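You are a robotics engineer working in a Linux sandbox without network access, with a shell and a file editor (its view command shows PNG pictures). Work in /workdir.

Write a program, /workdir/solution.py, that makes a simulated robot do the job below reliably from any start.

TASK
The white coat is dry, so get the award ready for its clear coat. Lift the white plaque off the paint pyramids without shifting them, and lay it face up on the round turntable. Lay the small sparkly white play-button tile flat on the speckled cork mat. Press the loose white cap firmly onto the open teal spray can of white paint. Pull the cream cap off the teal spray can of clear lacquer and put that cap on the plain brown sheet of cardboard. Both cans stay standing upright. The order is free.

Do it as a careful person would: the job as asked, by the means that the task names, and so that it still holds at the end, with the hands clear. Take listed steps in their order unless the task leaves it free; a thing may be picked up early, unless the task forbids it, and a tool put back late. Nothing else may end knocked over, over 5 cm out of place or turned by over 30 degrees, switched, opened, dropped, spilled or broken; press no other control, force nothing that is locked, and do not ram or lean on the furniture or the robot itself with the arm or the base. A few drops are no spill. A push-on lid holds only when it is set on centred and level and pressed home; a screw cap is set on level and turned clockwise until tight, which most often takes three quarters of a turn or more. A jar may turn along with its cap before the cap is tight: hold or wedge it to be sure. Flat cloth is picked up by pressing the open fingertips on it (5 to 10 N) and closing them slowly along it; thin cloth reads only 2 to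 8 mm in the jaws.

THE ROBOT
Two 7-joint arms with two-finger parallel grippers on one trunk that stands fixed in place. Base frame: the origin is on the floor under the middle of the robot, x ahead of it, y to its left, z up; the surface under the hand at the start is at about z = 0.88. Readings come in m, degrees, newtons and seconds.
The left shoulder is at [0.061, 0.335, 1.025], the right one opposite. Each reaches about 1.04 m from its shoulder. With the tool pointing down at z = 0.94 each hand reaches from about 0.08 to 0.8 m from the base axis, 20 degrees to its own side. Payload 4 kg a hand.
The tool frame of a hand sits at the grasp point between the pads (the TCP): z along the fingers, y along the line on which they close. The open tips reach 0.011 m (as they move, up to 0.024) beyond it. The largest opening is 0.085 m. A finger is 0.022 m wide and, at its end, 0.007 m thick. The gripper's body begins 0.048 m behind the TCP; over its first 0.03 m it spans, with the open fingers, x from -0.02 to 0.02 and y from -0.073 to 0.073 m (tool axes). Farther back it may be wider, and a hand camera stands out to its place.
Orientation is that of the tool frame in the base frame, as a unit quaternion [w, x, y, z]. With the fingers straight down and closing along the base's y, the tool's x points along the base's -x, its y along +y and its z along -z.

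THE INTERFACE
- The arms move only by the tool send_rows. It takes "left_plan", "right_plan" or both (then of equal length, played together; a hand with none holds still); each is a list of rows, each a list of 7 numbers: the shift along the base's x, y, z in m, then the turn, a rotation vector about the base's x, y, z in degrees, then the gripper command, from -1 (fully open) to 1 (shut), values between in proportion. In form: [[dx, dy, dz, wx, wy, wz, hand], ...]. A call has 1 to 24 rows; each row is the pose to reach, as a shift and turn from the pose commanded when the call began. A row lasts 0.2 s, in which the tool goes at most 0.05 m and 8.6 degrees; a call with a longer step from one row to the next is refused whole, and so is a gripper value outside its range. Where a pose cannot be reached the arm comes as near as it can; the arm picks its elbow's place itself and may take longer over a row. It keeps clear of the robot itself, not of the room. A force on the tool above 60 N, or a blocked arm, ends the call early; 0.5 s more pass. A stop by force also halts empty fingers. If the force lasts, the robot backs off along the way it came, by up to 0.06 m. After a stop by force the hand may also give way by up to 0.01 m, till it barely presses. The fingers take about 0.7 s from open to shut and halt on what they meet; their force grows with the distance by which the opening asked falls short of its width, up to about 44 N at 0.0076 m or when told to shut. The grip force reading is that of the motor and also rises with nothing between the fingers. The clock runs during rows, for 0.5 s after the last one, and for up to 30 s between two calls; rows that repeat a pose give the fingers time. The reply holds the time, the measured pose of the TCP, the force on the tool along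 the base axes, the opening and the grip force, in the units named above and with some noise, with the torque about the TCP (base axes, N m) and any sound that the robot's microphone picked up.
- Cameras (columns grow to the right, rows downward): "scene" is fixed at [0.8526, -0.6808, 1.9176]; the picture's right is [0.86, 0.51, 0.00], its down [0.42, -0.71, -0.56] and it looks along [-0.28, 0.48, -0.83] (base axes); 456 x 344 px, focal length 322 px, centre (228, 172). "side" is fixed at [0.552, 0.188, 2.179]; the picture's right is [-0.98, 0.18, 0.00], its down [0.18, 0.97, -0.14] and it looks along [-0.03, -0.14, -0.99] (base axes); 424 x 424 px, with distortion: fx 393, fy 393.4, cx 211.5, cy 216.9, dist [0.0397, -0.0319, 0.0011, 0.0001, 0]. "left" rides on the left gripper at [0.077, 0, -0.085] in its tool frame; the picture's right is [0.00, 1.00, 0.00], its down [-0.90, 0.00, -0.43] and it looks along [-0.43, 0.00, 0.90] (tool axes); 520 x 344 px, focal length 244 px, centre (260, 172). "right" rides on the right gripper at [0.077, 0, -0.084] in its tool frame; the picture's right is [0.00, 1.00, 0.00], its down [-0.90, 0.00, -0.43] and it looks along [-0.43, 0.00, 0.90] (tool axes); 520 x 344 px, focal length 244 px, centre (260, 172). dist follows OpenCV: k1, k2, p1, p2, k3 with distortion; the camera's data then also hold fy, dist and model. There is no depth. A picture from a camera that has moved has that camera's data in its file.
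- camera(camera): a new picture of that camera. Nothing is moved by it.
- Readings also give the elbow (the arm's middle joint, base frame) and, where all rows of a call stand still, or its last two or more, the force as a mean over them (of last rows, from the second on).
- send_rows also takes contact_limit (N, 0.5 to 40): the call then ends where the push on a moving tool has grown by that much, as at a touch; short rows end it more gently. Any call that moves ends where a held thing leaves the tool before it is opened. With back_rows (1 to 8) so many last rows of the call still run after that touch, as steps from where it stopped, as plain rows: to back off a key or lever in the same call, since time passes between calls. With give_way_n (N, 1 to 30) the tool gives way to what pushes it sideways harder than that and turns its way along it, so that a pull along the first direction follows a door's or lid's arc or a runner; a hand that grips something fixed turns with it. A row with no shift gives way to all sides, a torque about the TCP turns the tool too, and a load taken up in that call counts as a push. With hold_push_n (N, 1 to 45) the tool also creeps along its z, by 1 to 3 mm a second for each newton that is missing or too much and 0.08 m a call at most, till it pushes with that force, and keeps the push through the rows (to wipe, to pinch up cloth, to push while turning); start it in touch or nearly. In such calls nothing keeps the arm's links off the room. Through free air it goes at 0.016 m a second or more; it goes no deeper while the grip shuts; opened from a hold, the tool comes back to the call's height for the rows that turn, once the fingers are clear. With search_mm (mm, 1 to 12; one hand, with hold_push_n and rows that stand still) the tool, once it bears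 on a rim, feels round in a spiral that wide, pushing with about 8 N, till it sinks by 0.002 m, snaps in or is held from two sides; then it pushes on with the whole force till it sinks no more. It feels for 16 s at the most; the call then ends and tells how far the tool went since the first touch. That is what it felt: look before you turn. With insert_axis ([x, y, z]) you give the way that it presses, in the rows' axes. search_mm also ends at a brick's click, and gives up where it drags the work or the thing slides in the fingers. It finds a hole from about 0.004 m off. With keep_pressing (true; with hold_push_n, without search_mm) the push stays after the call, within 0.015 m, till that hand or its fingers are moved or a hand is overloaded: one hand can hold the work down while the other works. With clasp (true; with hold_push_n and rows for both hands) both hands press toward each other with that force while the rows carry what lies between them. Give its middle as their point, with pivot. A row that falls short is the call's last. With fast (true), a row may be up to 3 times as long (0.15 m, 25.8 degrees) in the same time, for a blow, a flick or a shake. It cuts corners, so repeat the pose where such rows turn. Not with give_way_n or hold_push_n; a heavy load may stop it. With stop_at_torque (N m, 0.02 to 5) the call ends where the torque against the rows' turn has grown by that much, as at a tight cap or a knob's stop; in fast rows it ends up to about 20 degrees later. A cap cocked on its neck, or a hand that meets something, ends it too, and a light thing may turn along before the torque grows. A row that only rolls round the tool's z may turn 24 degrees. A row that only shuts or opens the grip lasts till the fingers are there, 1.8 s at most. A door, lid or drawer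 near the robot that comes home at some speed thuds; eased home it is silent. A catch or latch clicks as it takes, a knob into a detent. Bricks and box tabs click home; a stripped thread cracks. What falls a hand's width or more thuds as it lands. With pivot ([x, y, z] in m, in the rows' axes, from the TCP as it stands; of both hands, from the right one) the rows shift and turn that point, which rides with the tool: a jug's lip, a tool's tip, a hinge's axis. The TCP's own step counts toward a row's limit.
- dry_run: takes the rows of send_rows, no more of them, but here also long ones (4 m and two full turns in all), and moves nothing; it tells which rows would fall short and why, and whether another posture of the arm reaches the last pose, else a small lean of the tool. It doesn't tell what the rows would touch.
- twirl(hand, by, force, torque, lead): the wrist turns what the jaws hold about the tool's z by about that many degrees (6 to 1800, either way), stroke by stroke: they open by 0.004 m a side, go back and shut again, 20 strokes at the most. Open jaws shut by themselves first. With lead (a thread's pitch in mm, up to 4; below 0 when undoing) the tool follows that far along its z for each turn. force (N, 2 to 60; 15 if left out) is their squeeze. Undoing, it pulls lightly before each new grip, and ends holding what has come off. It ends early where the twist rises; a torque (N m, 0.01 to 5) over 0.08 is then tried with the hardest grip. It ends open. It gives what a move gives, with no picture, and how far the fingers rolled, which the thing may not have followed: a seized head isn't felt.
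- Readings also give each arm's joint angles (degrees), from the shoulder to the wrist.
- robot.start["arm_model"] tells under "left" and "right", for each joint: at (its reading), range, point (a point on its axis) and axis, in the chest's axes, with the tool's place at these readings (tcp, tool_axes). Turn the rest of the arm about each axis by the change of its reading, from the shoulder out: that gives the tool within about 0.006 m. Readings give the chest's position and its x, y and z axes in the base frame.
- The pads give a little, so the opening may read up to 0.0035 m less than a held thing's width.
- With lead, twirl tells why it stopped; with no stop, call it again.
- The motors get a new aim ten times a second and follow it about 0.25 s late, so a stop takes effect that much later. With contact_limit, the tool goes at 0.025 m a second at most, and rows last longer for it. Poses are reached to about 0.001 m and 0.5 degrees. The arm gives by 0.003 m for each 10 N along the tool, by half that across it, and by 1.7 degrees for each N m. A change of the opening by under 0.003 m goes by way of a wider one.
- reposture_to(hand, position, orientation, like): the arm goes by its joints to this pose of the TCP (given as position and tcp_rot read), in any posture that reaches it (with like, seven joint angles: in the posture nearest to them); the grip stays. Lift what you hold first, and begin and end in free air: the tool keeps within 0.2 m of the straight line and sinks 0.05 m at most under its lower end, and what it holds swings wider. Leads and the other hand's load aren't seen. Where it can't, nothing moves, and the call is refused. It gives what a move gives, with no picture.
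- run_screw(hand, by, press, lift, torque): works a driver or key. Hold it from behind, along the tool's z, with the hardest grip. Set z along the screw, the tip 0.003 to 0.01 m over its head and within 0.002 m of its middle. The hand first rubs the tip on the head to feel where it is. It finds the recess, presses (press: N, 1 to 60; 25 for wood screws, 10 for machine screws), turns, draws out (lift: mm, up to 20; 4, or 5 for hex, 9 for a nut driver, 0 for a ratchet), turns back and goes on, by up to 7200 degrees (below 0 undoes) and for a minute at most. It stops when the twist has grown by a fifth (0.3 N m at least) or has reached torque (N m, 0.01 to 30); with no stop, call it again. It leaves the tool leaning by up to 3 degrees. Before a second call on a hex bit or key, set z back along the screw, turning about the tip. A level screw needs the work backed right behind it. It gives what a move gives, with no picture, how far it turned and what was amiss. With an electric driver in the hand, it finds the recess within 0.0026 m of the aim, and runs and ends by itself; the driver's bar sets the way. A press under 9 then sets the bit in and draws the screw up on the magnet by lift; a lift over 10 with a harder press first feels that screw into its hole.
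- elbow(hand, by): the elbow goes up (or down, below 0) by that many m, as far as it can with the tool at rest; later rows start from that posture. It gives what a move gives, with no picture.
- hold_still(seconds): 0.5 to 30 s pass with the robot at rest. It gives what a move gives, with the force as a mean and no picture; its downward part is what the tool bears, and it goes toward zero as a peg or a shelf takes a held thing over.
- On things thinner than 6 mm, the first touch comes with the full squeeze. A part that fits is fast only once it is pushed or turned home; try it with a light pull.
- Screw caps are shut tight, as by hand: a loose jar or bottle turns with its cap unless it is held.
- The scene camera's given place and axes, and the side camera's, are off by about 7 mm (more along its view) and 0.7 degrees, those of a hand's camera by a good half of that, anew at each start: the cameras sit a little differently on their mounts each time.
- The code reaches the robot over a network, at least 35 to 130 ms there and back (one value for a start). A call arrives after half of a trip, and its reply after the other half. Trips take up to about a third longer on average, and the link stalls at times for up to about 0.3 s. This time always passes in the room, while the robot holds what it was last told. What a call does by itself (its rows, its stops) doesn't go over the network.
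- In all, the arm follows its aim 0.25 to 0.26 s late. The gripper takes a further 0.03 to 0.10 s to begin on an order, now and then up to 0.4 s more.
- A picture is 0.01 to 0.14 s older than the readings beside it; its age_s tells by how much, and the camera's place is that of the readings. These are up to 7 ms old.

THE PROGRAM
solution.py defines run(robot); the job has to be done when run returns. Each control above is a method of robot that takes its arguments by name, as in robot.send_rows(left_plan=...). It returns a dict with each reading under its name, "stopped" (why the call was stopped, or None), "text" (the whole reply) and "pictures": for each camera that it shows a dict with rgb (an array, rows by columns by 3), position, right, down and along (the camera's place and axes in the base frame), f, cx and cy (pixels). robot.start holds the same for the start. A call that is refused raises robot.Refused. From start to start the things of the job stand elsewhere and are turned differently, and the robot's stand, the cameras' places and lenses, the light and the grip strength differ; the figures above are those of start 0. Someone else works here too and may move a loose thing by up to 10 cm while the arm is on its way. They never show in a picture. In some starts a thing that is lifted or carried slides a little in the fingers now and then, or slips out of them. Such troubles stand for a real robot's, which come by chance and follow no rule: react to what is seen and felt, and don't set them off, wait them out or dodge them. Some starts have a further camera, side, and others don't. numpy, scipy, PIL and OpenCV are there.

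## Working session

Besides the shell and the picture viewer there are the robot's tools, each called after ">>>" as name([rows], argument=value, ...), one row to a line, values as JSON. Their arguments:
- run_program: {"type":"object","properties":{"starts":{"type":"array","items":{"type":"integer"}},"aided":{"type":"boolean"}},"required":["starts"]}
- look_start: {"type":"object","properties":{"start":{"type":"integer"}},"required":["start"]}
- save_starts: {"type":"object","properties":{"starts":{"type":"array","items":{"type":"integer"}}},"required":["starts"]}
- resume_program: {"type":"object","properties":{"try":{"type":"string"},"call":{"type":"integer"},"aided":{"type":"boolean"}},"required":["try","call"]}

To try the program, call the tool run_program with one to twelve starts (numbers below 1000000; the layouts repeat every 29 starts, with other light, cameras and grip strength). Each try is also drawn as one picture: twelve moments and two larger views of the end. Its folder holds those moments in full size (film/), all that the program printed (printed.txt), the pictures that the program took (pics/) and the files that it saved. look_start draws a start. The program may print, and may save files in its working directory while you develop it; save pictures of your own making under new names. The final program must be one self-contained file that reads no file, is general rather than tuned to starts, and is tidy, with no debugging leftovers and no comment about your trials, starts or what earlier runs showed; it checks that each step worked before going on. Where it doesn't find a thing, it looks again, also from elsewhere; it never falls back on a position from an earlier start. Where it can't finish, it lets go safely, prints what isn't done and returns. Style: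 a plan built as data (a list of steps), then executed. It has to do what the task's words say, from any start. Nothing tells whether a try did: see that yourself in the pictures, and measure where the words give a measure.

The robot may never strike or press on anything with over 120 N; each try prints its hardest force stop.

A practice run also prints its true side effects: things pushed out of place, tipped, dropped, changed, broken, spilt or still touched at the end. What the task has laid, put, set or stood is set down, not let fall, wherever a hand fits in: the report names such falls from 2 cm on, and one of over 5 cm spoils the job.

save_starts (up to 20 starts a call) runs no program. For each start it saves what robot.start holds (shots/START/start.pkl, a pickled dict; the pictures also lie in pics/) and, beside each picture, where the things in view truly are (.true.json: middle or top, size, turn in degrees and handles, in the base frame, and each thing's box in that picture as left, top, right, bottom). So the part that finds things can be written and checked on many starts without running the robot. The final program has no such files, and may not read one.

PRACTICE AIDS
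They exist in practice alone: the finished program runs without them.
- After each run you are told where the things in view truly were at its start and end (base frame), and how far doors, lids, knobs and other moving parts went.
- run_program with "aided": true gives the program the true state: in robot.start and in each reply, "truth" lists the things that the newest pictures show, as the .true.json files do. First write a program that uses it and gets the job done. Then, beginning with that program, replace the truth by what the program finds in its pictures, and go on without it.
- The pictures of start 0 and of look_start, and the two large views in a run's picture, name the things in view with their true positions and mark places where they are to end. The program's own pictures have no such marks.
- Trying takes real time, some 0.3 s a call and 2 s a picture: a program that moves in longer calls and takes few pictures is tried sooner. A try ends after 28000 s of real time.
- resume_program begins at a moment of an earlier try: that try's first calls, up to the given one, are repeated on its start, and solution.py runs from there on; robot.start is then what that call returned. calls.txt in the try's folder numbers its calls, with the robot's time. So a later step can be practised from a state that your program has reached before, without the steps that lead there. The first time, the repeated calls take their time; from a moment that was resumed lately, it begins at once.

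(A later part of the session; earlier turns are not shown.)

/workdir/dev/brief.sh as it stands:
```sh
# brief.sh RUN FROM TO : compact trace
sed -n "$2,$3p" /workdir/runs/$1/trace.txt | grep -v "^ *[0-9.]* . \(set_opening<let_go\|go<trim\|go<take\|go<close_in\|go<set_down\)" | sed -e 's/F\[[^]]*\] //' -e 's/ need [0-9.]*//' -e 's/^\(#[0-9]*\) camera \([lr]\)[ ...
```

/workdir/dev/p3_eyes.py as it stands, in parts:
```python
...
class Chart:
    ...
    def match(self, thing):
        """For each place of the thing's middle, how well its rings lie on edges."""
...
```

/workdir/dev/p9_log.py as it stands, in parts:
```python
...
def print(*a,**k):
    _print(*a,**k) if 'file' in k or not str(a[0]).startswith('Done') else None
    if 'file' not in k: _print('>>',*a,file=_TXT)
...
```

```bash
cd /workdir/runs; for d in 00[5-9]_* 01*; do [ -f $d/trace.txt ] || continue; s=$(grep -c "slipped" $d/trace.txt); t=$(grep -c "tile has slipped" $d/trace.txt); m=$(grep "look_in_hand OK" $d/trace.txt | awk '{for(i=1;i<=NF;i++) if($i=="moved" && $(i+1)>4.5) printf "%s:%s ", $(i+2), $(i+1)}'); echo "$d slips $s tile $t slides: $m"; done; sed -n 34,60p 012_start22/trace.txt | cut -c1-220; grep -n "lift<\|look_in_hand OK" 012_start22/trace.txt | cut -c1-200
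```

```text
007_start0 slips 0 tile 0 slides: 
007_start12 slips 0 tile 0 slides: 
007_start7 slips 0 tile 0 slides: 
007_start9 slips 0 tile 0 slides: 
008_start14 slips 0 tile 0 slides: 
008_start15 slips 0 tile 0 slides: 
008_start17 slips 0 tile 0 slides: 
008_start23 slips 0 tile 0 slides: 
008_start26 slips 0 tile 0 slides: 
008_start28 slips 0 tile 0 slides: 
008_start3 slips 0 tile 0 slides: 
008_start36 slips 0 tile 0 slides: 
008_start41 slips 0 tile 0 slides: 
008_start8 slips 0 tile 0 slides: 
009_start0 slips 1 tile 1 slides: 
009_start15 slips 1 tile 0 slides: 
009_start17 slips 1 tile 0 slides: 
009_start26 slips 0 tile 0 slides: 
009_start3 slips 0 tile 0 slides: plaque:4.9 
009_start41 slips 0 tile 0 slides: 
009_start8 slips 2 tile 1 slides: 
009_start9 slips 0 tile 0 slides: 
010_start0 slips 0 tile 0 slides: 
010_start1 slips 0 tile 0 slides: 
010_start10 slips 0 tile 0 slides: 
010_start11 slips 0 tile 0 slides: 
010_start12 slips 0 tile 0 slides: white:5.2 
010_start13 slips 1 tile 1 slides: white:24.2 
010_start2 slips 0 tile 0 slides: 
010_start3 slips 0 tile 0 slides: 
010_start4 slips 0 tile 0 slides: 
010_start5 slips 0 tile 0 slides: 
010_start6 slips 0 tile 0 slides: 
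010_start7 slips 0 tile 0 slides: 
011_start0 slips 0 tile 0 slides: white:15.3 white:5.0 white:23.6 
011_start1 slips 0 tile 0 slides: tile:5.6 
011_start11 slips 0 tile 0 slides: plaque:6.4 
011_start13 slips 0 tile 0 slides: white:11.5 
011_start20 slips 0 tile 0 slides: 
011_start21 slips 0 tile 0 slides: white:4.6 white:4.6 white:5.6 
012_start1 slips 0 tile 0 slides: 
012_start11 slips 0 tile 0 slides: 
012_start13 slips 0 tile 0 slides: white:6.6 white:5.6 
012_start22 slips 6 tile 5 slides: 
012_start24 slips 0 tile 0 slides: 
012_start25 slips 0 tile 0 slides: 
  51.4 R go<travel<park n7 p[0.3001, -0.6, 1.2092] h-45 t15 F[-0.5, -0.5, -0.2] op0.0854 J[-1, -6, 41, 83, 4, 86, -1]  
  55.6 L go<travel<choose<approach<take<press_cap_on n11 p[0.4551, 0.3068, 1.0165] h-4 t8 F[0.2, -0.2, -0.2] op0.0852 J[16, 8, 15, 104, -3, 59, 4]  
#12 camera left picture<look<look<close_in<approach<take white cap
   = look OK [0.56 0.28 0.21] need 0.43 moved 94.9 white cap mid [0.3891, 0.251, 0.9054] yaw 0 lean 0.0 err -0.9,1.0,0.4 truetilt 0
  59.1 L go<travel<choose<approach<take<press_cap_on n8 p[0.3751, 0.2544, 1.015] h-15 t8 F[-0.4, 0.6, 1.0] op0.0852 J[21, -1, 8, 114, 0, 58, 1]  
#13 camera left picture<look<look<close_in<approach<take white cap
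   = look OK [0.66] need 0.32 moved 0.6 white cap mid [0.3888, 0.2515, 0.9054] yaw 0 lean 0.0 err -1.2,1.5,0.4 truetilt 0
  60.5 L go<close_in<approach<take<press_cap_on n1 p[0.3812, 0.2531, 0.9756] h-14 t8 F[-0.9, 0.2, 0.7] op0.0852 J[21, 2, 8, 118, 0, 50, 2]  
#14 camera left picture<look<look<close_in<approach<take white cap
   = look OK [0.65] need 0.32 moved 0.5 white cap mid [0.3886, 0.251, 0.9054] yaw 0 lean 0.0 err -1.4,1.0,0.4 truetilt 0
  61.9 L go<take<press_cap_on n1 p[0.3825, 0.252, 0.96] h-14 t8 F[0.7, -0.3, 0.5] op0.0852 J[20, 3, 8, 120, -1, 47, 2]  
  64.3 L feel<take<press_cap_on n9 p[0.3894, 0.2509, 0.9155] h-14 t8 F[0.4, -0.1, 0.1] op0.0852 J[20, 9, 8, 124, -2, 38, 4]  
  65.1 L go<trim<take<press_cap_on n1 p[0.3893, 0.251, 0.9158] h-14 t8 F[-0.3, 0.8, 1.2] op0.0852 J[20, 9, 8, 124, -2, 38, 4]  
  66.2 L set_opening<take<press_cap_on n2 p[0.3893, 0.2509, 0.9158] h-14 t8 F[0.4, -0.7, 0.1] op0.0691 J[20, 9, 8, 124, -2, 38, 4]  
  67.6 L set_opening<take<press_cap_on n2 p[0.3893, 0.2512, 0.916] h-14 t8 F[0.1, 1.1, 0.5] op0.0656 J[20, 9, 8, 124, -2, 38, 4]  
  69.0 L go<lift<press_cap_on n4 p[0.3891, 0.2513, 0.9459] h-14 t8 F[0.3, 0.1, 0.5] op0.0656 J[20, 6, 8, 121, -1, 44, 3]  
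#15 camera left picture<look_in_hand<lift<press_cap_on white cap [white cap [0.39, 0.25, 0.905]->[0.39, 0.251, 0.935] yaw -90.0 tilt 0]
   = look_in_hand OK [0.53 0.47] need 0.32 moved 1.4 white cap mid [0.389, 0.2524, 0.9355] yaw 0 lean 0.0 err -1.0,1.4,0.5 truetilt 0
  72.8 L go<travel<bring_beside<press_cap_on n19 p[0.4787, 0.3931, 0.9597] h-16 t9 F[-1.5, 0.2, 1.5] op0.0 J[0, 15, 16, 106, -11, 51, 36]  stopped in row 10 (left hand): the held thing left the tool; the commanded pose i
>> Trouble: the white cap has slipped from the fingers.
  73.8 L go<withdraw<empty_hand n2 p[0.4696, 0.3961, 1.0161] h-16 t8 F[-0.9, 0.1, 0.3] op0.0 J[1, 11, 16, 100, -8, 61, 34]  
  75.6 L set_opening<empty_hand n2 p[0.4694, 0.3957, 1.0163] h-16 t8 F[0.2, -0.8, -0.8] op0.0849 J[1, 11, 16, 100, -8, 61, 34]  
  78.3 L go<travel<overlook<find<press_cap_on n10 p[0.343, 0.3145, 1.1674] h-54 t14 F[-0.8, -0.2, 0.2] op0.0849 J[4, -10, 12, 94, -10, 88, 61]  
#16 camera left picture<find<press_cap_on white cap [white cap [0.39, 0.251, 0.935]->[0.462, 0.371, 0.905] yaw -101.0 tilt 0]
  80.3 L go<travel<overlook<find<press_cap_on n6 p[0.2389, 0.3735, 1.1069] h-39 t39 F[-0.2, 1.3, 0.8] op0.0849 J[0, -35, 40, 123, -16, 74, 78]  
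#17 camera left picture<find<press_cap_on white cap
  83.7 L go<travel<overlook<find<press_cap_on n12 p[0.3197, 0.2179, 1.1678] h26 t14 F[-0.5, -0.7, -0.1] op0.0849 J[-51, -24, -50, 93, -13, 89, -25]  
49:  69.0 L go<lift<press_cap_on n4 p[0.3891, 0.2513, 0.9459] h-14 t8 F[0.3, 0.1, 0.5] op0.0656 J[20, 6, 8, 121, -1, 44, 3]  
50:#15 camera left picture<look_in_hand<lift<press_cap_on white cap [white cap [0.39, 0.25, 0.905]->[0.39, 0.251, 0.935] yaw -90.0 tilt 0]
51:   = look_in_hand OK [0.53 0.47] need 0.32 moved 1.4 white cap mid [0.389, 0.2524, 0.9355] yaw 0 lean 0.0 err -1.0,1.4,0.5 truetilt 0
86: 144.6 L go<lift<press_cap_on n4 p[0.4607, 0.3723, 0.9465] h5 t7 F[-0.2, -0.7, 0.0] op0.0654 J[-45, 22, -51, 108, 23, 51, -21]  
87:#23 camera left picture<look_in_hand<lift<press_cap_on white cap [white cap [0.462, 0.371, 0.905]->[0.462, 0.372, 0.935] yaw -101.0 tilt 0]
88:   = look_in_hand OK [0.52 0.46] need 0.32 moved 0.5 white cap mid [0.4607, 0.3732, 0.9357] yaw 0 lean 0.1 err -1.3,1.2,0.7 truetilt 0
91:   = look_in_hand OK [0.57 0.49] need 0.32 moved 0.8 white cap mid [0.5342, 0.4452, 1.1219] yaw 7 lean 1.0 err -1.8,1.2,0.9 truetilt 1
96:   = look_in_hand OK [0.52 0.46] need 0.32 moved 0.7 white cap mid [0.5122, 0.3506, 1.1219] yaw 14 lean 0.9 err -1.8,0.6,0.9 truetilt 1
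101:   = look_in_hand OK [0.55 0.51] need 0.32 moved 0.3 white cap mid [0.5681, 0.37, 1.1219] yaw 14 lean 1.0 err -1.9,1.0,-0.1 truetilt 1
104:   = look_in_hand OK [0.55 0.49] need 0.32 moved 0.6 white cap mid [0.5678, 0.3702, 1.0918] yaw 14 lean 1.0 err -2.2,1.2,0.8 truetilt 1
145: 208.0 L go<lift<lay_tile n4 p[0.3719, 0.0621, 0.9286] h-57 t0 F[-0.4, -0.4, -1.4] op0.0652 J[1, 33, -58, 102, 31, 62, -13]  
146:#37 camera left picture<look_in_hand<lift<lay_tile tile [tile [0.372, 0.061, 0.883]->[0.372, 0.061, 0.913] yaw 122.0 tilt 0]
147:   = look_in_hand OK [0.64 0.59] need 0.32 moved 0.9 tile mid [0.3714, 0.0628, 0.9124] yaw 122 lean 0.0 err -0.6,1.8,-0.6 truetilt 0
171: 247.3 L go<lift<lay_tile n4 p[0.345, 0.1049, 0.9291] h-57 t0 F[-0.1, 0.0, 0.6] op0.0 J[-114, -19, -139, 111, -15, 54, 38]  stopped in row 4 (left hand): the held thing left the tool; the commande
193: 282.1 L go<lift<lay_tile n4 p[0.3571, 0.1114, 0.9276] h-57 t0 F[0.0, -0.6, -0.8] op0.0647 J[-116, -20, -139, 110, -16, 55, 41]  
194:#48 camera left picture<look_in_hand<lift<lay_tile tile [tile [0.358, 0.111, 0.883]->[0.358, 0.11, 0.913] yaw 123.0 tilt 0]
195:   = look_in_hand OK [0.63 0.61] need 0.32 moved 1.8 tile mid [0.3579, 0.1105, 0.9132] yaw 123 lean 0.0 err -0.1,0.5,0.2 truetilt 0
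235: 372.2 L go<lift<lay_tile n4 p[0.289, 0.4496, 0.9334] h-55 t-0 F[0.5, 0.0, 0.8] op0.0001 J[-92, 11, -72, 126, 14, 51, 65]  stopped in row 4 (left hand): the held thing left the tool; the commanded
258: 411.4 L go<lift<lay_tile n4 p[0.2863, 0.4477, 0.9329] h-53 t0 F[0.2, 0.0, 0.4] op0.0647 J[-74, 5, -48, 126, 4, 50, 75]  
259:#67 camera left picture<look_in_hand<lift<lay_tile tile [tile [0.287, 0.446, 0.888]->[0.287, 0.447, 0.918] yaw 127.0 tilt 0]
260:   = look_in_hand OK [0.60 0.56] need 0.32 moved 2.2 tile mid [0.2873, 0.4471, 0.9185] yaw 127 lean 0.2 err 0.3,0.1,0.5 truetilt 0
279: 438.6 R go<lift<lay_plaque n3 p[0.6113, 0.0243, 0.9768] h90 t16 F[0.6, 0.1, -2.3] op0.032 J[30, 45, 11, 52, -23, 76, 71]  
280:#70 camera right picture<look_in_hand<lift<lay_plaque plaque [plaque [0.539, 0.027, 0.936]->[0.538, 0.027, 0.958] yaw -90.0 tilt 0]
281:   = look_in_hand OK [0.64 0.57] need 0.32 moved 0.3 plaque mid [0.5384, 0.0273, 0.9587] yaw 0 lean 0.3 err 0.4,0.3,0.7 truetilt 0
284:   = look_in_hand OK [0.64 0.58] need 0.32 moved 0.4 plaque mid [0.4725, -0.2437, 0.9479] yaw -90 lean 0.4 err 0.5,0.3,0.9 truetilt 0
296:   = look_in_hand OK [0.65 0.58] need 0.32 moved 0.8 plaque mid [0.4105, -0.2007, 0.9475] yaw -45 lean 0.3 err 0.5,0.3,0.5 truetilt 0
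341:   = look_in_hand OK [0.56 0.48] need 0.32 moved 0.9 cream cap mid [0.6417, -0.3727, 1.1306] yaw -0 lean 0.2 err -0.3,-0.7,0.6 truetilt 0
348:   = look_in_hand OK [0.59 0.52] need 0.32 moved 0.9 cream cap mid [0.6419, -0.5827, 0.9341] yaw -0 lean 0.2 err -0.1,-0.7,0.1 truetilt 0
370: 551.0 R go<lift<lay_cap n4 p[0.6422, -0.583, 0.9435] h-23 t16 F[-0.4, 0.0, -0.5] op0.0658 J[123, -54, 110, 75, 59, 69, -34]  
371:#90 camera right picture<look_in_hand<lift<lay_cap cream cap [cream cap [0.642, -0.582, 0.906]->[0.642, -0.583, 0.937] yaw -38.0 tilt 2]
372:   = look_in_hand OK [0.53 0.53] need 0.32 moved 1.6 cream cap mid [0.6424, -0.5833, 0.9375] yaw -0 lean 1.5 err 0.4,-0.3,0.5 truetilt 2
375:   = look_in_hand OK [0.58 0.51] need 0.32 moved 0.4 cream cap mid [0.5497, -0.4384, 0.9362] yaw -4 lean 0.8 err 0.7,-0.4,1.2 truetilt 1
380:   = look_in_hand OK [0.61 0.54] need 0.32 moved 0.8 cream cap mid [0.5268, -0.5339, 0.937] yaw -4 lean 0.7 err 0.8,0.1,1.0 truetilt 1
```

```bash
cd /workdir/dev; sh brief.sh 012_start13 52 150 200 | grep -v "^#.*picture" | cut -c1-190
```

```text
  84.3 L go<travel<choose<approach n4 p[0.3572, 0.1383, 0.9879] h-75 t-40 op0.0848 J[82, 49, 69, 84, -11, 97, 62]  
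   = look OK [0.63] moved 0.4 white cap mid [0.3409, 0.2001, 0.9125] yaw 15 lean 90.0 err -1.1,0.1,-0.5 truetilt 90
   = look OK [0.58] moved 0.6 white cap mid [0.3409, 0.2006, 0.9125] yaw 15 lean 90.0 err -1.1,0.6,-0.5 truetilt 90
  91.5 L feel<take<_staged n9 p[0.3405, 0.1999, 0.9124] h-75 t-40 op0.0848 J[83, 50, 67, 101, -12, 79, 64]  
  93.5 L set_opening<take<_staged n2 p[0.3405, 0.2, 0.9124] h-75 t-40 op0.0694 J[83, 50, 67, 101, -12, 79, 64]  
  94.7 L set_opening<take<_staged n2 p[0.3406, 0.1999, 0.9125] h-75 t-40 op0.064 J[83, 50, 67, 101, -12, 79, 64]  
  96.0 L go<lift<_staged n4 p[0.3404, 0.2008, 0.9425] h-75 t-40 op0.064 J[84, 48, 69, 100, -10, 82, 64]  
   = look_in_hand OK [0.45 0.39] moved 2.0 white cap mid [0.3387, 0.2011, 0.9427] yaw 15 lean 90.0 err -1.3,-0.9,0.7 truetilt 90
>> Trouble: the left hand finds no way to where it is needed.
>> Trouble: the left hand finds no way to where it is needed.
>> Trouble: the left hand finds no way to where it is needed.
 101.0 L go<travel<carry<put_aside n16 p[0.3396, 0.2005, 0.9366] h-86 t50 op0.064 J[14, 25, 48, 135, -60, 79, 163]  
   = look_in_hand OK [0.48 0.41] moved 1.3 white cap mid [0.3383, 0.1999, 0.9348] yaw -11 lean 0.1 err -0.7,-0.1,-1.2 truetilt 0
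 106.0 L feel<set_down<put_aside<empty_hand n14 p[0.3394, 0.2008, 0.9059] h-86 t50 op0.064 J[11, 31, 46, 137, -64, 78, 171]  stopped in row 10 (left hand): the force on the tool changed by a
 108.6 L go<let_go<set_down<put_aside n3 p[0.3372, 0.2328, 0.9314] h-86 t50 op0.0847 J[7, 27, 48, 133, -57, 81, 167]  
 109.6 L go<withdraw<let_go<set_down n2 p[0.3318, 0.2765, 0.9705] h-86 t50 op0.0847 J[4, 23, 52, 128, -48, 87, 163]  
   = look OK [0.58] moved 0.7 white cap mid [0.3383, 0.2009, 0.9054] yaw -11 lean 0.0 err -0.7,-0.1,0.4 truetilt 0
 112.0 L go<travel<choose<approach n6 p[0.353, 0.2827, 1.136] h-101 t50 op0.0847 J[10, 14, 50, 98, -41, 113, 142]  
   = look OK [0.73] moved 0.7 white cap mid [0.3384, 0.2003, 0.9054] yaw -11 lean 0.0 err -0.6,-0.7,0.4 truetilt 0
   = look OK [0.61] moved 1.0 white cap mid [0.3385, 0.2013, 0.9054] yaw -11 lean 0.0 err -0.5,0.3,0.4 truetilt 0
   = look OK [0.64] moved 0.2 white cap mid [0.3383, 0.2011, 0.9054] yaw -11 lean 0.0 err -0.7,0.1,0.4 truetilt 0
 119.5 L feel<take<press_cap_on n9 p[0.3379, 0.2015, 0.9156] h-101 t56 op0.0847 J[0, 34, 29, 125, -54, 82, 169]  
 121.5 L set_opening<take<press_cap_on n2 p[0.3381, 0.2018, 0.9156] h-101 t56 op0.069 J[0, 35, 29, 125, -54, 82, 170]  
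 122.7 L set_opening<take<press_cap_on n2 p[0.3382, 0.2019, 0.9156] h-101 t56 op0.0651 J[0, 35, 29, 125, -54, 82, 170]  
 124.1 L go<lift<press_cap_on n4 p[0.3381, 0.2021, 0.9458] h-101 t56 op0.0651 J[0, 30, 29, 124, -52, 84, 165]  
   = look_in_hand OK [0.60 0.54] moved 1.7 white cap mid [0.3372, 0.2009, 0.9344] yaw -11 lean 0.1 err -0.8,-0.1,-0.6 truetilt 0
 130.9 L go<travel<bring_beside<press_cap_on n20 p[0.5028, -0.1868, 1.0267] h-58 t56 op0.0651 J[48, 26, 5, 103, -112, 14, 119]  
 133.7 L go<travel<bring_beside<press_cap_on n8 p[0.5827, -0.2451, 1.1335] h-48 t56 op0.0635 J[66, 32, 33, 74, -47, 24, 35]  
   = look_in_hand OK [0.62 0.55] moved 3.3 white cap mid [0.5801, -0.2451, 1.1214] yaw 42 lean 0.3 err 242.1,-446.1,186.4 truetilt 0
   = look FAIL [0.28] moved 0.0 white can mid [0.67, -0.3429, 0.983] yaw -0 lean 0.0 err -49.0,-563.9,13.0 truetilt 0
 137.7 L go<travel<overlook<find n8 p[0.5779, -0.1623, 1.11] h-63 t30 op0.0635 J[51, 39, 32, 49, -37, 71, 37]  
 139.9 L go<travel<overlook<find n6 p[0.5111, -0.1641, 1.0721] h-48 t40 op0.0635 J[72, 26, 38, 85, -34, 35, 27]  
 142.0 L go<travel<overlook<find n6 p[0.5011, -0.232, 1.1091] h-33 t30 op0.0635 J[76, 42, 50, 50, -27, 68, -6]  
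   = search OK [0.60 0.60 0.07] moved 1.6 white can mid [0.6692, -0.3443, 0.983] yaw -0 lean 0.0 err -49.8,-565.3,13.0 truetilt 0
 145.7 L go<travel<bring_beside<press_cap_on n8 p[0.5853, -0.2475, 1.1333] h-48 t56 op0.0635 J[64, 32, 29, 73, -44, 24, 33]  
   = look_in_hand OK [0.63 0.56] moved 1.2 white cap mid [0.5836, -0.2468, 1.1207] yaw 42 lean 0.3 err 245.6,-447.8,185.7 truetilt 0
   = look FAIL [0.27] moved 0.0 white can mid [0.6692, -0.3443, 0.983] yaw -0 lean 0.0 err -49.8,-565.3,13.0 truetilt 0
 149.5 L go<travel<overlook<find n8 p[0.5783, -0.1626, 1.1098] h-63 t30 op0.0635 J[49, 38, 28, 48, -34, 70, 36]  
 151.7 L go<travel<overlook<find n6 p[0.5087, -0.1656, 1.0704] h-48 t40 op0.0635 J[70, 26, 35, 85, -32, 35, 25]  
 153.8 L go<travel<overlook<find n6 p[0.5014, -0.2317, 1.1093] h-33 t30 op0.0635 J[75, 41, 47, 50, -25, 67, -7]  
   = search OK [0.59 0.59 0.12] moved 0.1 white can mid [0.6691, -0.3443, 0.983] yaw -0 lean 0.0 err -49.9,-565.3,13.0 truetilt 0
 157.5 L go<travel<bring_beside<press_cap_on n8 p[0.5853, -0.2478, 1.1335] h-48 t56 op0.0635 J[62, 32, 25, 73, -39, 23, 30]  
   = look_in_hand OK [0.62 0.55] moved 1.2 white cap mid [0.583, -0.2476, 1.1218] yaw 42 lean 0.3 err 245.0,-448.6,186.8 truetilt 0
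   = look FAIL [0.24] moved 0.0 white can mid [0.6691, -0.3443, 0.983] yaw -0 lean 0.0 err -49.9,-565.3,13.0 truetilt 0
 161.3 L go<travel<overlook<find n8 p[0.5776, -0.1635, 1.1093] h-64 t30 op0.0635 J[49, 38, 25, 49, -33, 70, 36]  
 163.4 L go<travel<overlook<find n6 p[0.5092, -0.1659, 1.0715] h-48 t40 op0.0635 J[69, 26, 33, 85, -29, 34, 23]  
 165.5 L go<travel<overlook<find n6 p[0.4995, -0.2331, 1.1112] h-33 t30 op0.0635 J[74, 40, 43, 49, -22, 68, -9]  
   = search OK [0.59 0.59 0.13] moved 0.2 white can mid [0.6693, -0.3442, 0.983] yaw -0 lean 0.0 err -49.7,-565.2,13.0 truetilt 0
 169.0 L go<travel<bring_beside<press_cap_on n8 p[0.5855, -0.2474, 1.133] h-48 t56 op0.0635 J[61, 32, 24, 73, -35, 22, 27]  
   = look_in_hand OK [0.62 0.56] moved 0.6 white cap mid [0.5828, -0.2475, 1.1211] yaw 42 lean 0.2 err 244.8,-448.5,186.1 truetilt 0
   = look FAIL [0.25] moved 0.0 white can mid [0.6693, -0.3442, 0.983] yaw -0 lean 0.0 err -49.7,-565.2,13.0 truetilt 0
 172.7 L go<travel<overlook<find n8 p[0.5783, -0.1631, 1.1083] h-64 t30 op0.0635 J[47, 38, 22, 49, -30, 69, 35]  
 174.8 L go<travel<overlook<find n6 p[0.5093, -0.166, 1.0704] h-48 t40 op0.0635 J[65, 25, 27, 85, -25, 33, 20]  
 176.9 L go<travel<overlook<find n6 p[0.5006, -0.2333, 1.1098] h-33 t30 op0.0635 J[73, 40, 40, 49, -19, 67, -10]  
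   = search OK [0.59 0.59 0.12] moved 0.2 white can mid [0.6691, -0.3442, 0.983] yaw -0 lean 0.0 err -49.9,-565.2,13.0 truetilt 0
>> Trouble: the cap cannot be brought to the white can.
 183.6 L go<travel<carry<put_aside n20 p[0.5838, -0.2953, 0.9511] h-47 t48 op0.0635 J[59, 47, 17, 71, -30, 14, 19]  
 185.1 L go<travel<carry<put_aside n4 p[0.6365, -0.2295, 0.9483] h-53 t56 op0.0635 J[27, 48, -22, 81, -21, -3, 41]  
   = look_in_hand OK [0.60 0.55] moved 0.9 white cap mid [0.6335, -0.2295, 0.9372] yaw 37 lean 0.4 err 295.5,-430.5,2.2 truetilt 0
```

```bash
cd /workdir/dev; sed -n 1,26p ../runs/012_start13/trace.txt | cut -c1-200; grep -n "= survey" ../runs/011_start13/trace.txt ../runs/010_start13/trace.txt | cut -c1-220; cat logs.py show.py t2.py | head -120
```

```text
   3.0 L go<tour<survey<_staged n11 p[0.4199, 0.2501, 1.1994] h-95 t8 F[-0.6, 0.0, 0.4] op0.0853 J[6, 8, 1, 70, -8, 101, 87]  
#4 camera left picture<tour<survey<_staged None
   5.9 R go<tour<survey<_staged n11 p[0.4207, -0.25, 1.1989] h95 t8 F[-1.1, 1.1, 0.2] op0.0851 J[16, 8, 13, 70, -10, 102, 89]  
#5 camera right picture<tour<survey<_staged None
   8.8 L go<tour<survey<_staged n11 p[0.4198, 0.1999, 1.251] h-10 t22 F[-0.6, -0.8, 0.2] op0.0853 J[14, -4, -8, 76, 4, 85, -12]  
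#6 camera left picture<tour<survey<_staged None
  11.9 R go<tour<survey<_staged n11 p[0.4204, -0.1992, 1.2504] h10 t22 F[-0.4, -0.4, -0.2] op0.0851 J[25, -4, 1, 77, 5, 85, -13]  
#7 camera right picture<tour<survey<_staged None
  13.4 L go<tour<survey<_staged n3 p[0.5204, 0.2393, 1.2508] h-5 t42 F[1.4, 0.5, -1.5] op0.0853 J[10, -6, -4, 89, 7, 55, -12]  
#8 camera left picture<tour<survey<_staged None
  14.7 R go<tour<survey<_staged n3 p[0.5212, -0.2406, 1.2499] h5 t42 F[0.0, -1.0, -0.3] op0.0851 J[21, -6, 5, 89, 9, 56, -12]  
#9 camera right picture<tour<survey<_staged None
  16.5 L go<tour<survey<_staged n5 p[0.4694, 0.4611, 1.2498] h30 t25 F[0.0, -0.2, 0.5] op0.0853 J[-3, 0, 9, 74, 7, 81, -16]  
#10 camera left picture<tour<survey<_staged None
  18.4 R go<tour<survey<_staged n5 p[0.4684, -0.4617, 1.2497] h-30 t25 F[-1.0, -0.7, 0.6] op0.0851 J[6, 0, 19, 75, 7, 81, -16]  
#11 camera right picture<tour<survey<_staged None
   = survey OK [0.54 0.52 0.50] need 0.25 moved 751.1 white can mid [0.669, -0.3415, 0.983] yaw 0 lean 0.0 err -50.0,-562.5,13.0 truetilt 0
   = survey OK [0.26 0.19 0.08] need 0.25 moved 332.2 lacquer can mid [0.1567, -0.2929, 0.983] yaw 0 lean 0.0 err -513.3,50.1,13.0 truetilt 0
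   = survey OK [0.67 0.28 0.27] need 0.25 moved 455.4 turntable mid [0.4089, -0.2006, 0.894] yaw 0 lean 0.0 err -1.1,-0.6,-8.0 truetilt None
   = survey OK [0.54 0.38 0.37] need 0.25 moved 538.9 plaque mid [0.5382, 0.028, 0.9366] yaw 0 lean 0.0 err -0.8,1.0,0.6 truetilt 0
   = survey OK [0.53 0.32 0.21] need 0.25 moved 460.1 white cap mid [0.3877, 0.2479, 0.9054] yaw 0 lean 0.0 err -2.3,-2.1,0.4 truetilt 0
   = survey OK [0.60 0.44 0.33] need 0.25 moved 388.0 tile mid [0.3683, 0.1219, 0.8828] yaw 24 lean 0.0 err -1.7,-0.1,-0.2 truetilt 0
   = survey OK [0.56 0.42 0.40] need 0.25 moved 651.3 mat mid [0.4675, 0.4536, 0.8825] yaw 90 lean 0.0 err -2.5,-6.4,0.5 truetilt 0
   = survey OK [0.64 0.31 0.26] need 0.25 moved 680.5 cardboard mid [0.3977, -0.5522, 0.8805] yaw 108 lean 0.0 err -1.3,0.8,-0.5 truetilt 0
>> MODE upside
  50.6 R go<travel<park<_staged n7 p[0.2995, -0.6004, 1.2107] h-45 t15 F[0.9, -0.3, 0.5] op0.0851 J[-2, -6, 40, 82, 4, 86, -1]  
../runs/011_start13/trace.txt:17:   = survey OK [0.53 0.48 0.47] need 0.25 moved 750.2 white can mid [0.7164, 0.2226, 0.983] yaw 0 lean 0.0 err -2.6,1.6,13.0 truetilt 0
../runs/011_start13/trace.txt:18:   = survey OK [0.64 0.24 0.08] need 0.25 moved 751.7 lacquer can mid [0.6696, -0.3415, 0.983] yaw 0 lean 0.0 err -0.4,1.5,13.0 truetilt 0
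../runs/011_start13/trace.txt:19:   = survey OK [0.67 0.29 0.28] need 0.25 moved 455.3 turntable mid [0.4088, -0.2005, 0.894] yaw 0 lean 0.0 err -1.2,-0.5,-8.0 truetilt None
../runs/011_start13/trace.txt:20:   = survey OK [0.54 0.38 0.37] need 0.25 moved 538.9 plaque mid [0.5382, 0.028, 0.9366] yaw 0 lean 0.0 err -0.8,1.0,0.6 truetilt 0
../runs/011_start13/trace.txt:21:   = survey OK [0.53 0.32 0.22] need 0.25 moved 460.0 white cap mid [0.3876, 0.2477, 0.9054] yaw 0 lean 0.0 err -2.4,-2.3,0.4 truetilt 0
../runs/011_start13/trace.txt:22:   = survey OK [0.61 0.20 0.16] need 0.25 moved 387.8 tile mid [0.3682, 0.1217, 0.8828] yaw 24 lean 0.0 err -1.8,-0.3,-0.2 truetilt 0
../runs/011_start13/trace.txt:23:   = survey OK [0.56 0.40 0.36] need 0.25 moved 651.2 mat mid [0.4675, 0.4534, 0.8825] yaw 90 lean 0.0 err -2.5,-6.6,0.5 truetilt 0
../runs/011_start13/trace.txt:24:   = survey OK [0.65 0.29 0.23] need 0.25 moved 680.9 cardboard mid [0.398, -0.5524, 0.8805] yaw 108 lean 0.0 err -1.0,0.6,-0.5 truetilt 0
../runs/010_start13/trace.txt:17:   = survey OK [0.52 0.48 0.48] need 0.25 moved 750.0 white can mid [0.7162, 0.2227, 0.983] yaw 0 lean 0.0 err -2.8,1.7,13.0 truetilt 0
../runs/010_start13/trace.txt:18:   = survey OK [0.63 0.23 0.07] need 0.25 moved 751.6 lacquer can mid [0.6695, -0.3416, 0.983] yaw 0 lean 0.0 err -0.5,1.4,13.0 truetilt 0
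../runs/010_start13/trace.txt:19:   = survey OK [0.67 0.29 0.28] need 0.25 moved 455.3 turntable mid [0.4088, -0.2004, 0.894] yaw 0 lean 0.0 err -1.2,-0.4,-8.0 truetilt None
../runs/010_start13/trace.txt:20:   = survey OK [0.54 0.38 0.34] need 0.25 moved 539.0 plaque mid [0.5383, 0.0281, 0.9366] yaw 0 lean 0.0 err -0.7,1.1,0.6 truetilt 0
../runs/010_start13/trace.txt:21:   = survey OK [0.54 0.31 0.21] need 0.25 moved 460.0 white cap mid [0.3877, 0.2477, 0.9054] yaw 0 lean 0.0 err -2.3,-2.3,0.4 truetilt 0
../runs/010_start13/trace.txt:22:   = survey OK [0.60 0.22 0.19] need 0.25 moved 388.1 tile mid [0.3685, 0.1219, 0.8828] yaw 24 lean 0.0 err -1.5,-0.1,-0.2 truetilt 0
../runs/010_start13/trace.txt:23:   = survey OK [0.57 0.41 0.37] need 0.25 moved 651.4 mat mid [0.4675, 0.4536, 0.8825] yaw 90 lean 0.0 err -2.5,-6.4,0.5 truetilt 0
../runs/010_start13/trace.txt:24:   = survey OK [0.65 0.27 0.22] need 0.25 moved 680.4 cardboard mid [0.3977, -0.5521, 0.8805] yaw 108 lean 0.0 err -1.3,0.9,-0.5 truetilt 0
import pickle,numpy as np,cv2,glob
def loadlog(run):
    L=pickle.load(open(glob.glob(f'/workdir/runs/{run}/log.pkl')[0],'rb'))
    for e in L:
        p=e['pic']; p['rgb']=cv2.imdecode(p['png'],1)[...,::-1].copy()
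        for k in('position','right','down','along'): p[k]=np.array(p[k],float)
    return L
def sheet(ims,cols,out='/workdir/dev/m.png',scale=1.0,labels=None):
    ims=[cv2.resize(np.ascontiguousarray(i[...,::-1]),None,fx=scale,fy=scale,interpolation=cv2.INTER_AREA if scale<1 else cv2.INTER_CUBIC) for i in ims]
    H=max(i.shape[0] for i in ims); W=max(i.shape[1] for i in ims); rows=(len(ims)+cols-1)//cols
    m=np.zeros((rows*H,cols*W,3),np.uint8)
    for k,i in enumerate(ims):
        if labels: cv2.putText(i,str(labels[k]),(5,16),0,0.5,(0,255,255),1,cv2.LINE_AA)
        m[k//cols*H:k//cols*H+i.shape[0],k%cols*W:k%cols*W+i.shape[1]]=i
    cv2.imwrite(out,m)
if __name__=='__main__':
    import sys
    L=loadlog(sys.argv[1]); idx=eval(sys.argv[2])
    sheet([L[i]['pic']['rgb'] for i in idx],int(sys.argv[3]),scale=float(sys.argv[4]) if len(sys.argv)>4 else 1.0,labels=[f"{i} {L[i]['cam']} {L[i]['tag']}" for i in idx])
import os
def allruns(pat='00[789]*'):
    return sorted(os.path.basename(os.path.dirname(f)) for f in glob.glob(f'/workdir/runs/{pat}/log.pkl'))
exec(open('/workdir/dev/harness.py').read())
import sys
def newcast(c,e): return c if e.get("v2") else np.array([c[0]-c[1],(c[0]+c[1])/2,0,0])
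def belief_view(e):
    TH=the_things()
    for n,(f,r,found,fallen,capped) in e['belief'].items():
        t=TH[n]; t.foot,t.rot,t.found,t.fallen=f,r,found,fallen
        if capped is not None: t.set_capped(capped)
    v=make_view(e,{h:Camera(c[0],newcast(c[1],e)) for h,c in e["cams"].items()}); v.things=TH.values(); return v,TH
if __name__=='__main__':
    ims=[];lab=[]
    for a in sys.argv[2:]:
        r,idx=a.split(':'); L=loadlog(r)
        for i in eval('['+idx+']'):
            v,TH=belief_view(L[i]); t=TH.get(L[i]['tag'])
            if t is not None:
                g=settle(t,[v],sliding(t,0.003)); lab.append(f"{r[4:]} {i} {t.name} e{edge_rating(g,[v]):.2f} c{colour_rating(g,[v]):.2f}")
                for sp,col in g.patches:
                    P=g.foot+sp[:,0]@g.rot.T; N=sp[:,1]@g.rot.T; tw=v.eye-P; sh=v.shows(P,g)&((tw*N).sum(1)>0.15*np.linalg.norm(tw,axis=1))
                    if sh.any(): print(r,i,t.name,col,sh.sum(),np.median(sample(v.colours,v.pixels(P[sh])[None])[0]-v.camera.cast,0).round(2),'cast',v.camera.cast[:2].round(2))
                ims.append(draw(v,[g],1))
            else: ims.append(v.rgb); lab.append(f"{r[4:]} {i}")
    sheet(ims,int(sys.argv[1]),labels=lab)
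exec(open('harness.py').read())
import sys,time
cv2.setNumThreads(1)
for r in allruns(sys.argv[3] if len(sys.argv)>3 else '00[78]*')[int(sys.argv[1])::int(sys.argv[2])]:
    L=loadlog(r); T={}; es=[e for e in L[:13] if e['cam'] in('left','right') and e['tag'] is None and('survey' in e['who'] or e['who']=='start')]
    for e in L[:12]: T.update(truth_of(e))
    TH=the_things(); eyes=Eyes(None,{'left':0,'right':0},TH); t0=time.time()
    views=[make_view(e,eyes.cameras) for e in es]
    for v in views: v.things=TH.values()
    F=[t for n,t in TH.items() if n!='cream cap']
    eyes.survey(views,F); bag=red_bag(views)
    print(r,'t %.0f'%(time.time()-t0),' | '.join('%s %.1f,%.1f %.0f %.2f'%(f.name[:7],*((f.foot-T[f.name].foot)[:2]*1000),wrap(f.yaw-T[f.name].yaw,90) if not f.radius else 0,rating(f,views)) for f in F),'bag',[round(float(b.distance(TH['lacquer can'].foot))-.033,3) for b in bag],flush=True)
    pickle.dump({h:(c.mount,c.cast) for h,c in eyes.cameras.items()},open(f'cal_{r}.pkl','wb'))
    X,Y=np.meshgrid(np.arange(0.3,1.2,0.002),np.arange(-1.0,-0.1,0.002),indexing='ij'); G=np.dstack([X,Y,np.full_like(X,TABLE+.02)])
    v=[v for v in views if v.cam=='right'][3]; im=sample(v.rgb,v.pixels(G))
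    for b in bag: im[abs(b.distance(G))<0.002]=(0,255,0)
    pickle.dump(im,open(f'/tmp/bag_{r}.pkl','wb'))
```

```bash
cd /workdir/runs; python3 - <<'E'
import glob,re,collections,numpy as np
D=collections.defaultdict(list)
for f in sorted(glob.glob('01[0-2]_*/trace.txt')):
    for l in open(f):
        m=re.match(r'\s+= survey (OK|FAIL) \[(.*?)\] need \S+ moved \S+ (.*?) mid .* err (\S+),(\S+),',l)
        if m:
            sc=[float(x) for x in m[2].split()]; e=np.hypot(float(m[4]),float(m[5]))
            D[m[3]].append((sc[0],sc[1] if len(sc)>1 else 0,e,f.split('/')[0]))
for k,v in D.items():
    a=np.array([x[:3] for x in v]); print(k,'best min %.2f med %.2f'%(a[:,0].min(),np.median(a[:,0])),'2nd max %.2f'%a[:,1].max(),'min margin %.2f'%(a[:,0]-a[:,1]).min(),[(x[3],round(x[2])) for x in v if x[2]>10])
E
cat ../dev/harness.py
```

```text
white can best min 0.48 med 0.59 2nd max 0.52 min margin 0.02 [('012_start13', 565)]
lacquer can best min 0.26 med 0.62 2nd max 0.32 min margin 0.07 [('012_start13', 516)]
turntable best min 0.58 med 0.67 2nd max 0.35 min margin 0.25 []
plaque best min 0.49 med 0.56 2nd max 0.49 min margin 0.08 []
white cap best min 0.51 med 0.59 2nd max 0.43 min margin 0.14 []
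tile best min 0.55 med 0.66 2nd max 0.45 min margin 0.16 []
mat best min 0.51 med 0.61 2nd max 0.56 min margin 0.11 []
cardboard best min 0.52 med 0.65 2nd max 0.47 min margin 0.18 []
for f in('p0_head.py','p1_arm.py','p2_things.py','p3_eyes.py','p3b_eyes.py'): exec(compile(open('/workdir/dev/'+f).read(),f,'exec'))
from logs import *
np.set_printoptions(precision=4,suppress=True,linewidth=200)
NAMES={'painted plaque':'plaque','turntable plate':'turntable','opal play button':'tile','cork mat':'mat','white paint spray can':'white can','lacquer spray can':'lacquer can','cardboard scrap':'cardboard'}
class FakeLink:
    def __init__(s,read): s.readings=read
def truth_of(e,prev=None):
    """name -> Thing at its true pose"""
    T=the_things(); out={}
    for t in e['truth'] or []:
        n=NAMES.get(t['name'])
        if t['name']=='spray can cap':
            if t['centre'][1]<-0.85: continue
            n='white cap' if t['centre'][1]>-0.09 else 'cream cap'
        if n is None: continue
        if n in out and 'centre' not in t: continue
        th=replace(T[n]); c=np.array(t.get('centre',t.get('top')),float)
        if n=='turntable': c[2]=TABLE
        elif 'foot_top_z' in t: c[2]-=t['size'][2]/2
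        else: c[2]=TABLE
        if abs(c[2]-TABLE)<0.0016: c[2]=TABLE
        th.foot=c; th.found=True; th.rot=turn(UP*(t.get('yaw',0)+(90 if n=='plaque' else 0))); th.tilt=t.get('tilt',0)
        out[n]=th
    return out
def make_view(e,cams,blockers=()):
    link=FakeLink(e['read']); arms={n:Arm(link,n) for n in('left','right')}
    arm=arms[e['cam']]; other=arms['left' if e['cam']=='right' else 'right']
    arm.partner=other; v=View(e["pic"],cams[e["cam"]],arm,blockers if isinstance(blockers,list) else list(blockers)); v.rgb=e['pic']['rgb']; v.cam=e['cam']; v.arm=arm
    return v
def draw(v,things,scale=2):
    im=cv2.resize(v.rgb,None,fx=scale,fy=scale,interpolation=cv2.INTER_CUBIC)
    for th in things:
        p,_=th.outline(v.eye); sh=v.shows(p,th)
        for q,s in zip(v.pixels(p)*scale,sh):
            if abs(q).max()<5000: cv2.circle(im,(int(q[0]),int(q[1])),1,(255,0,0) if s else (0,0,255),-1)
    return im
```

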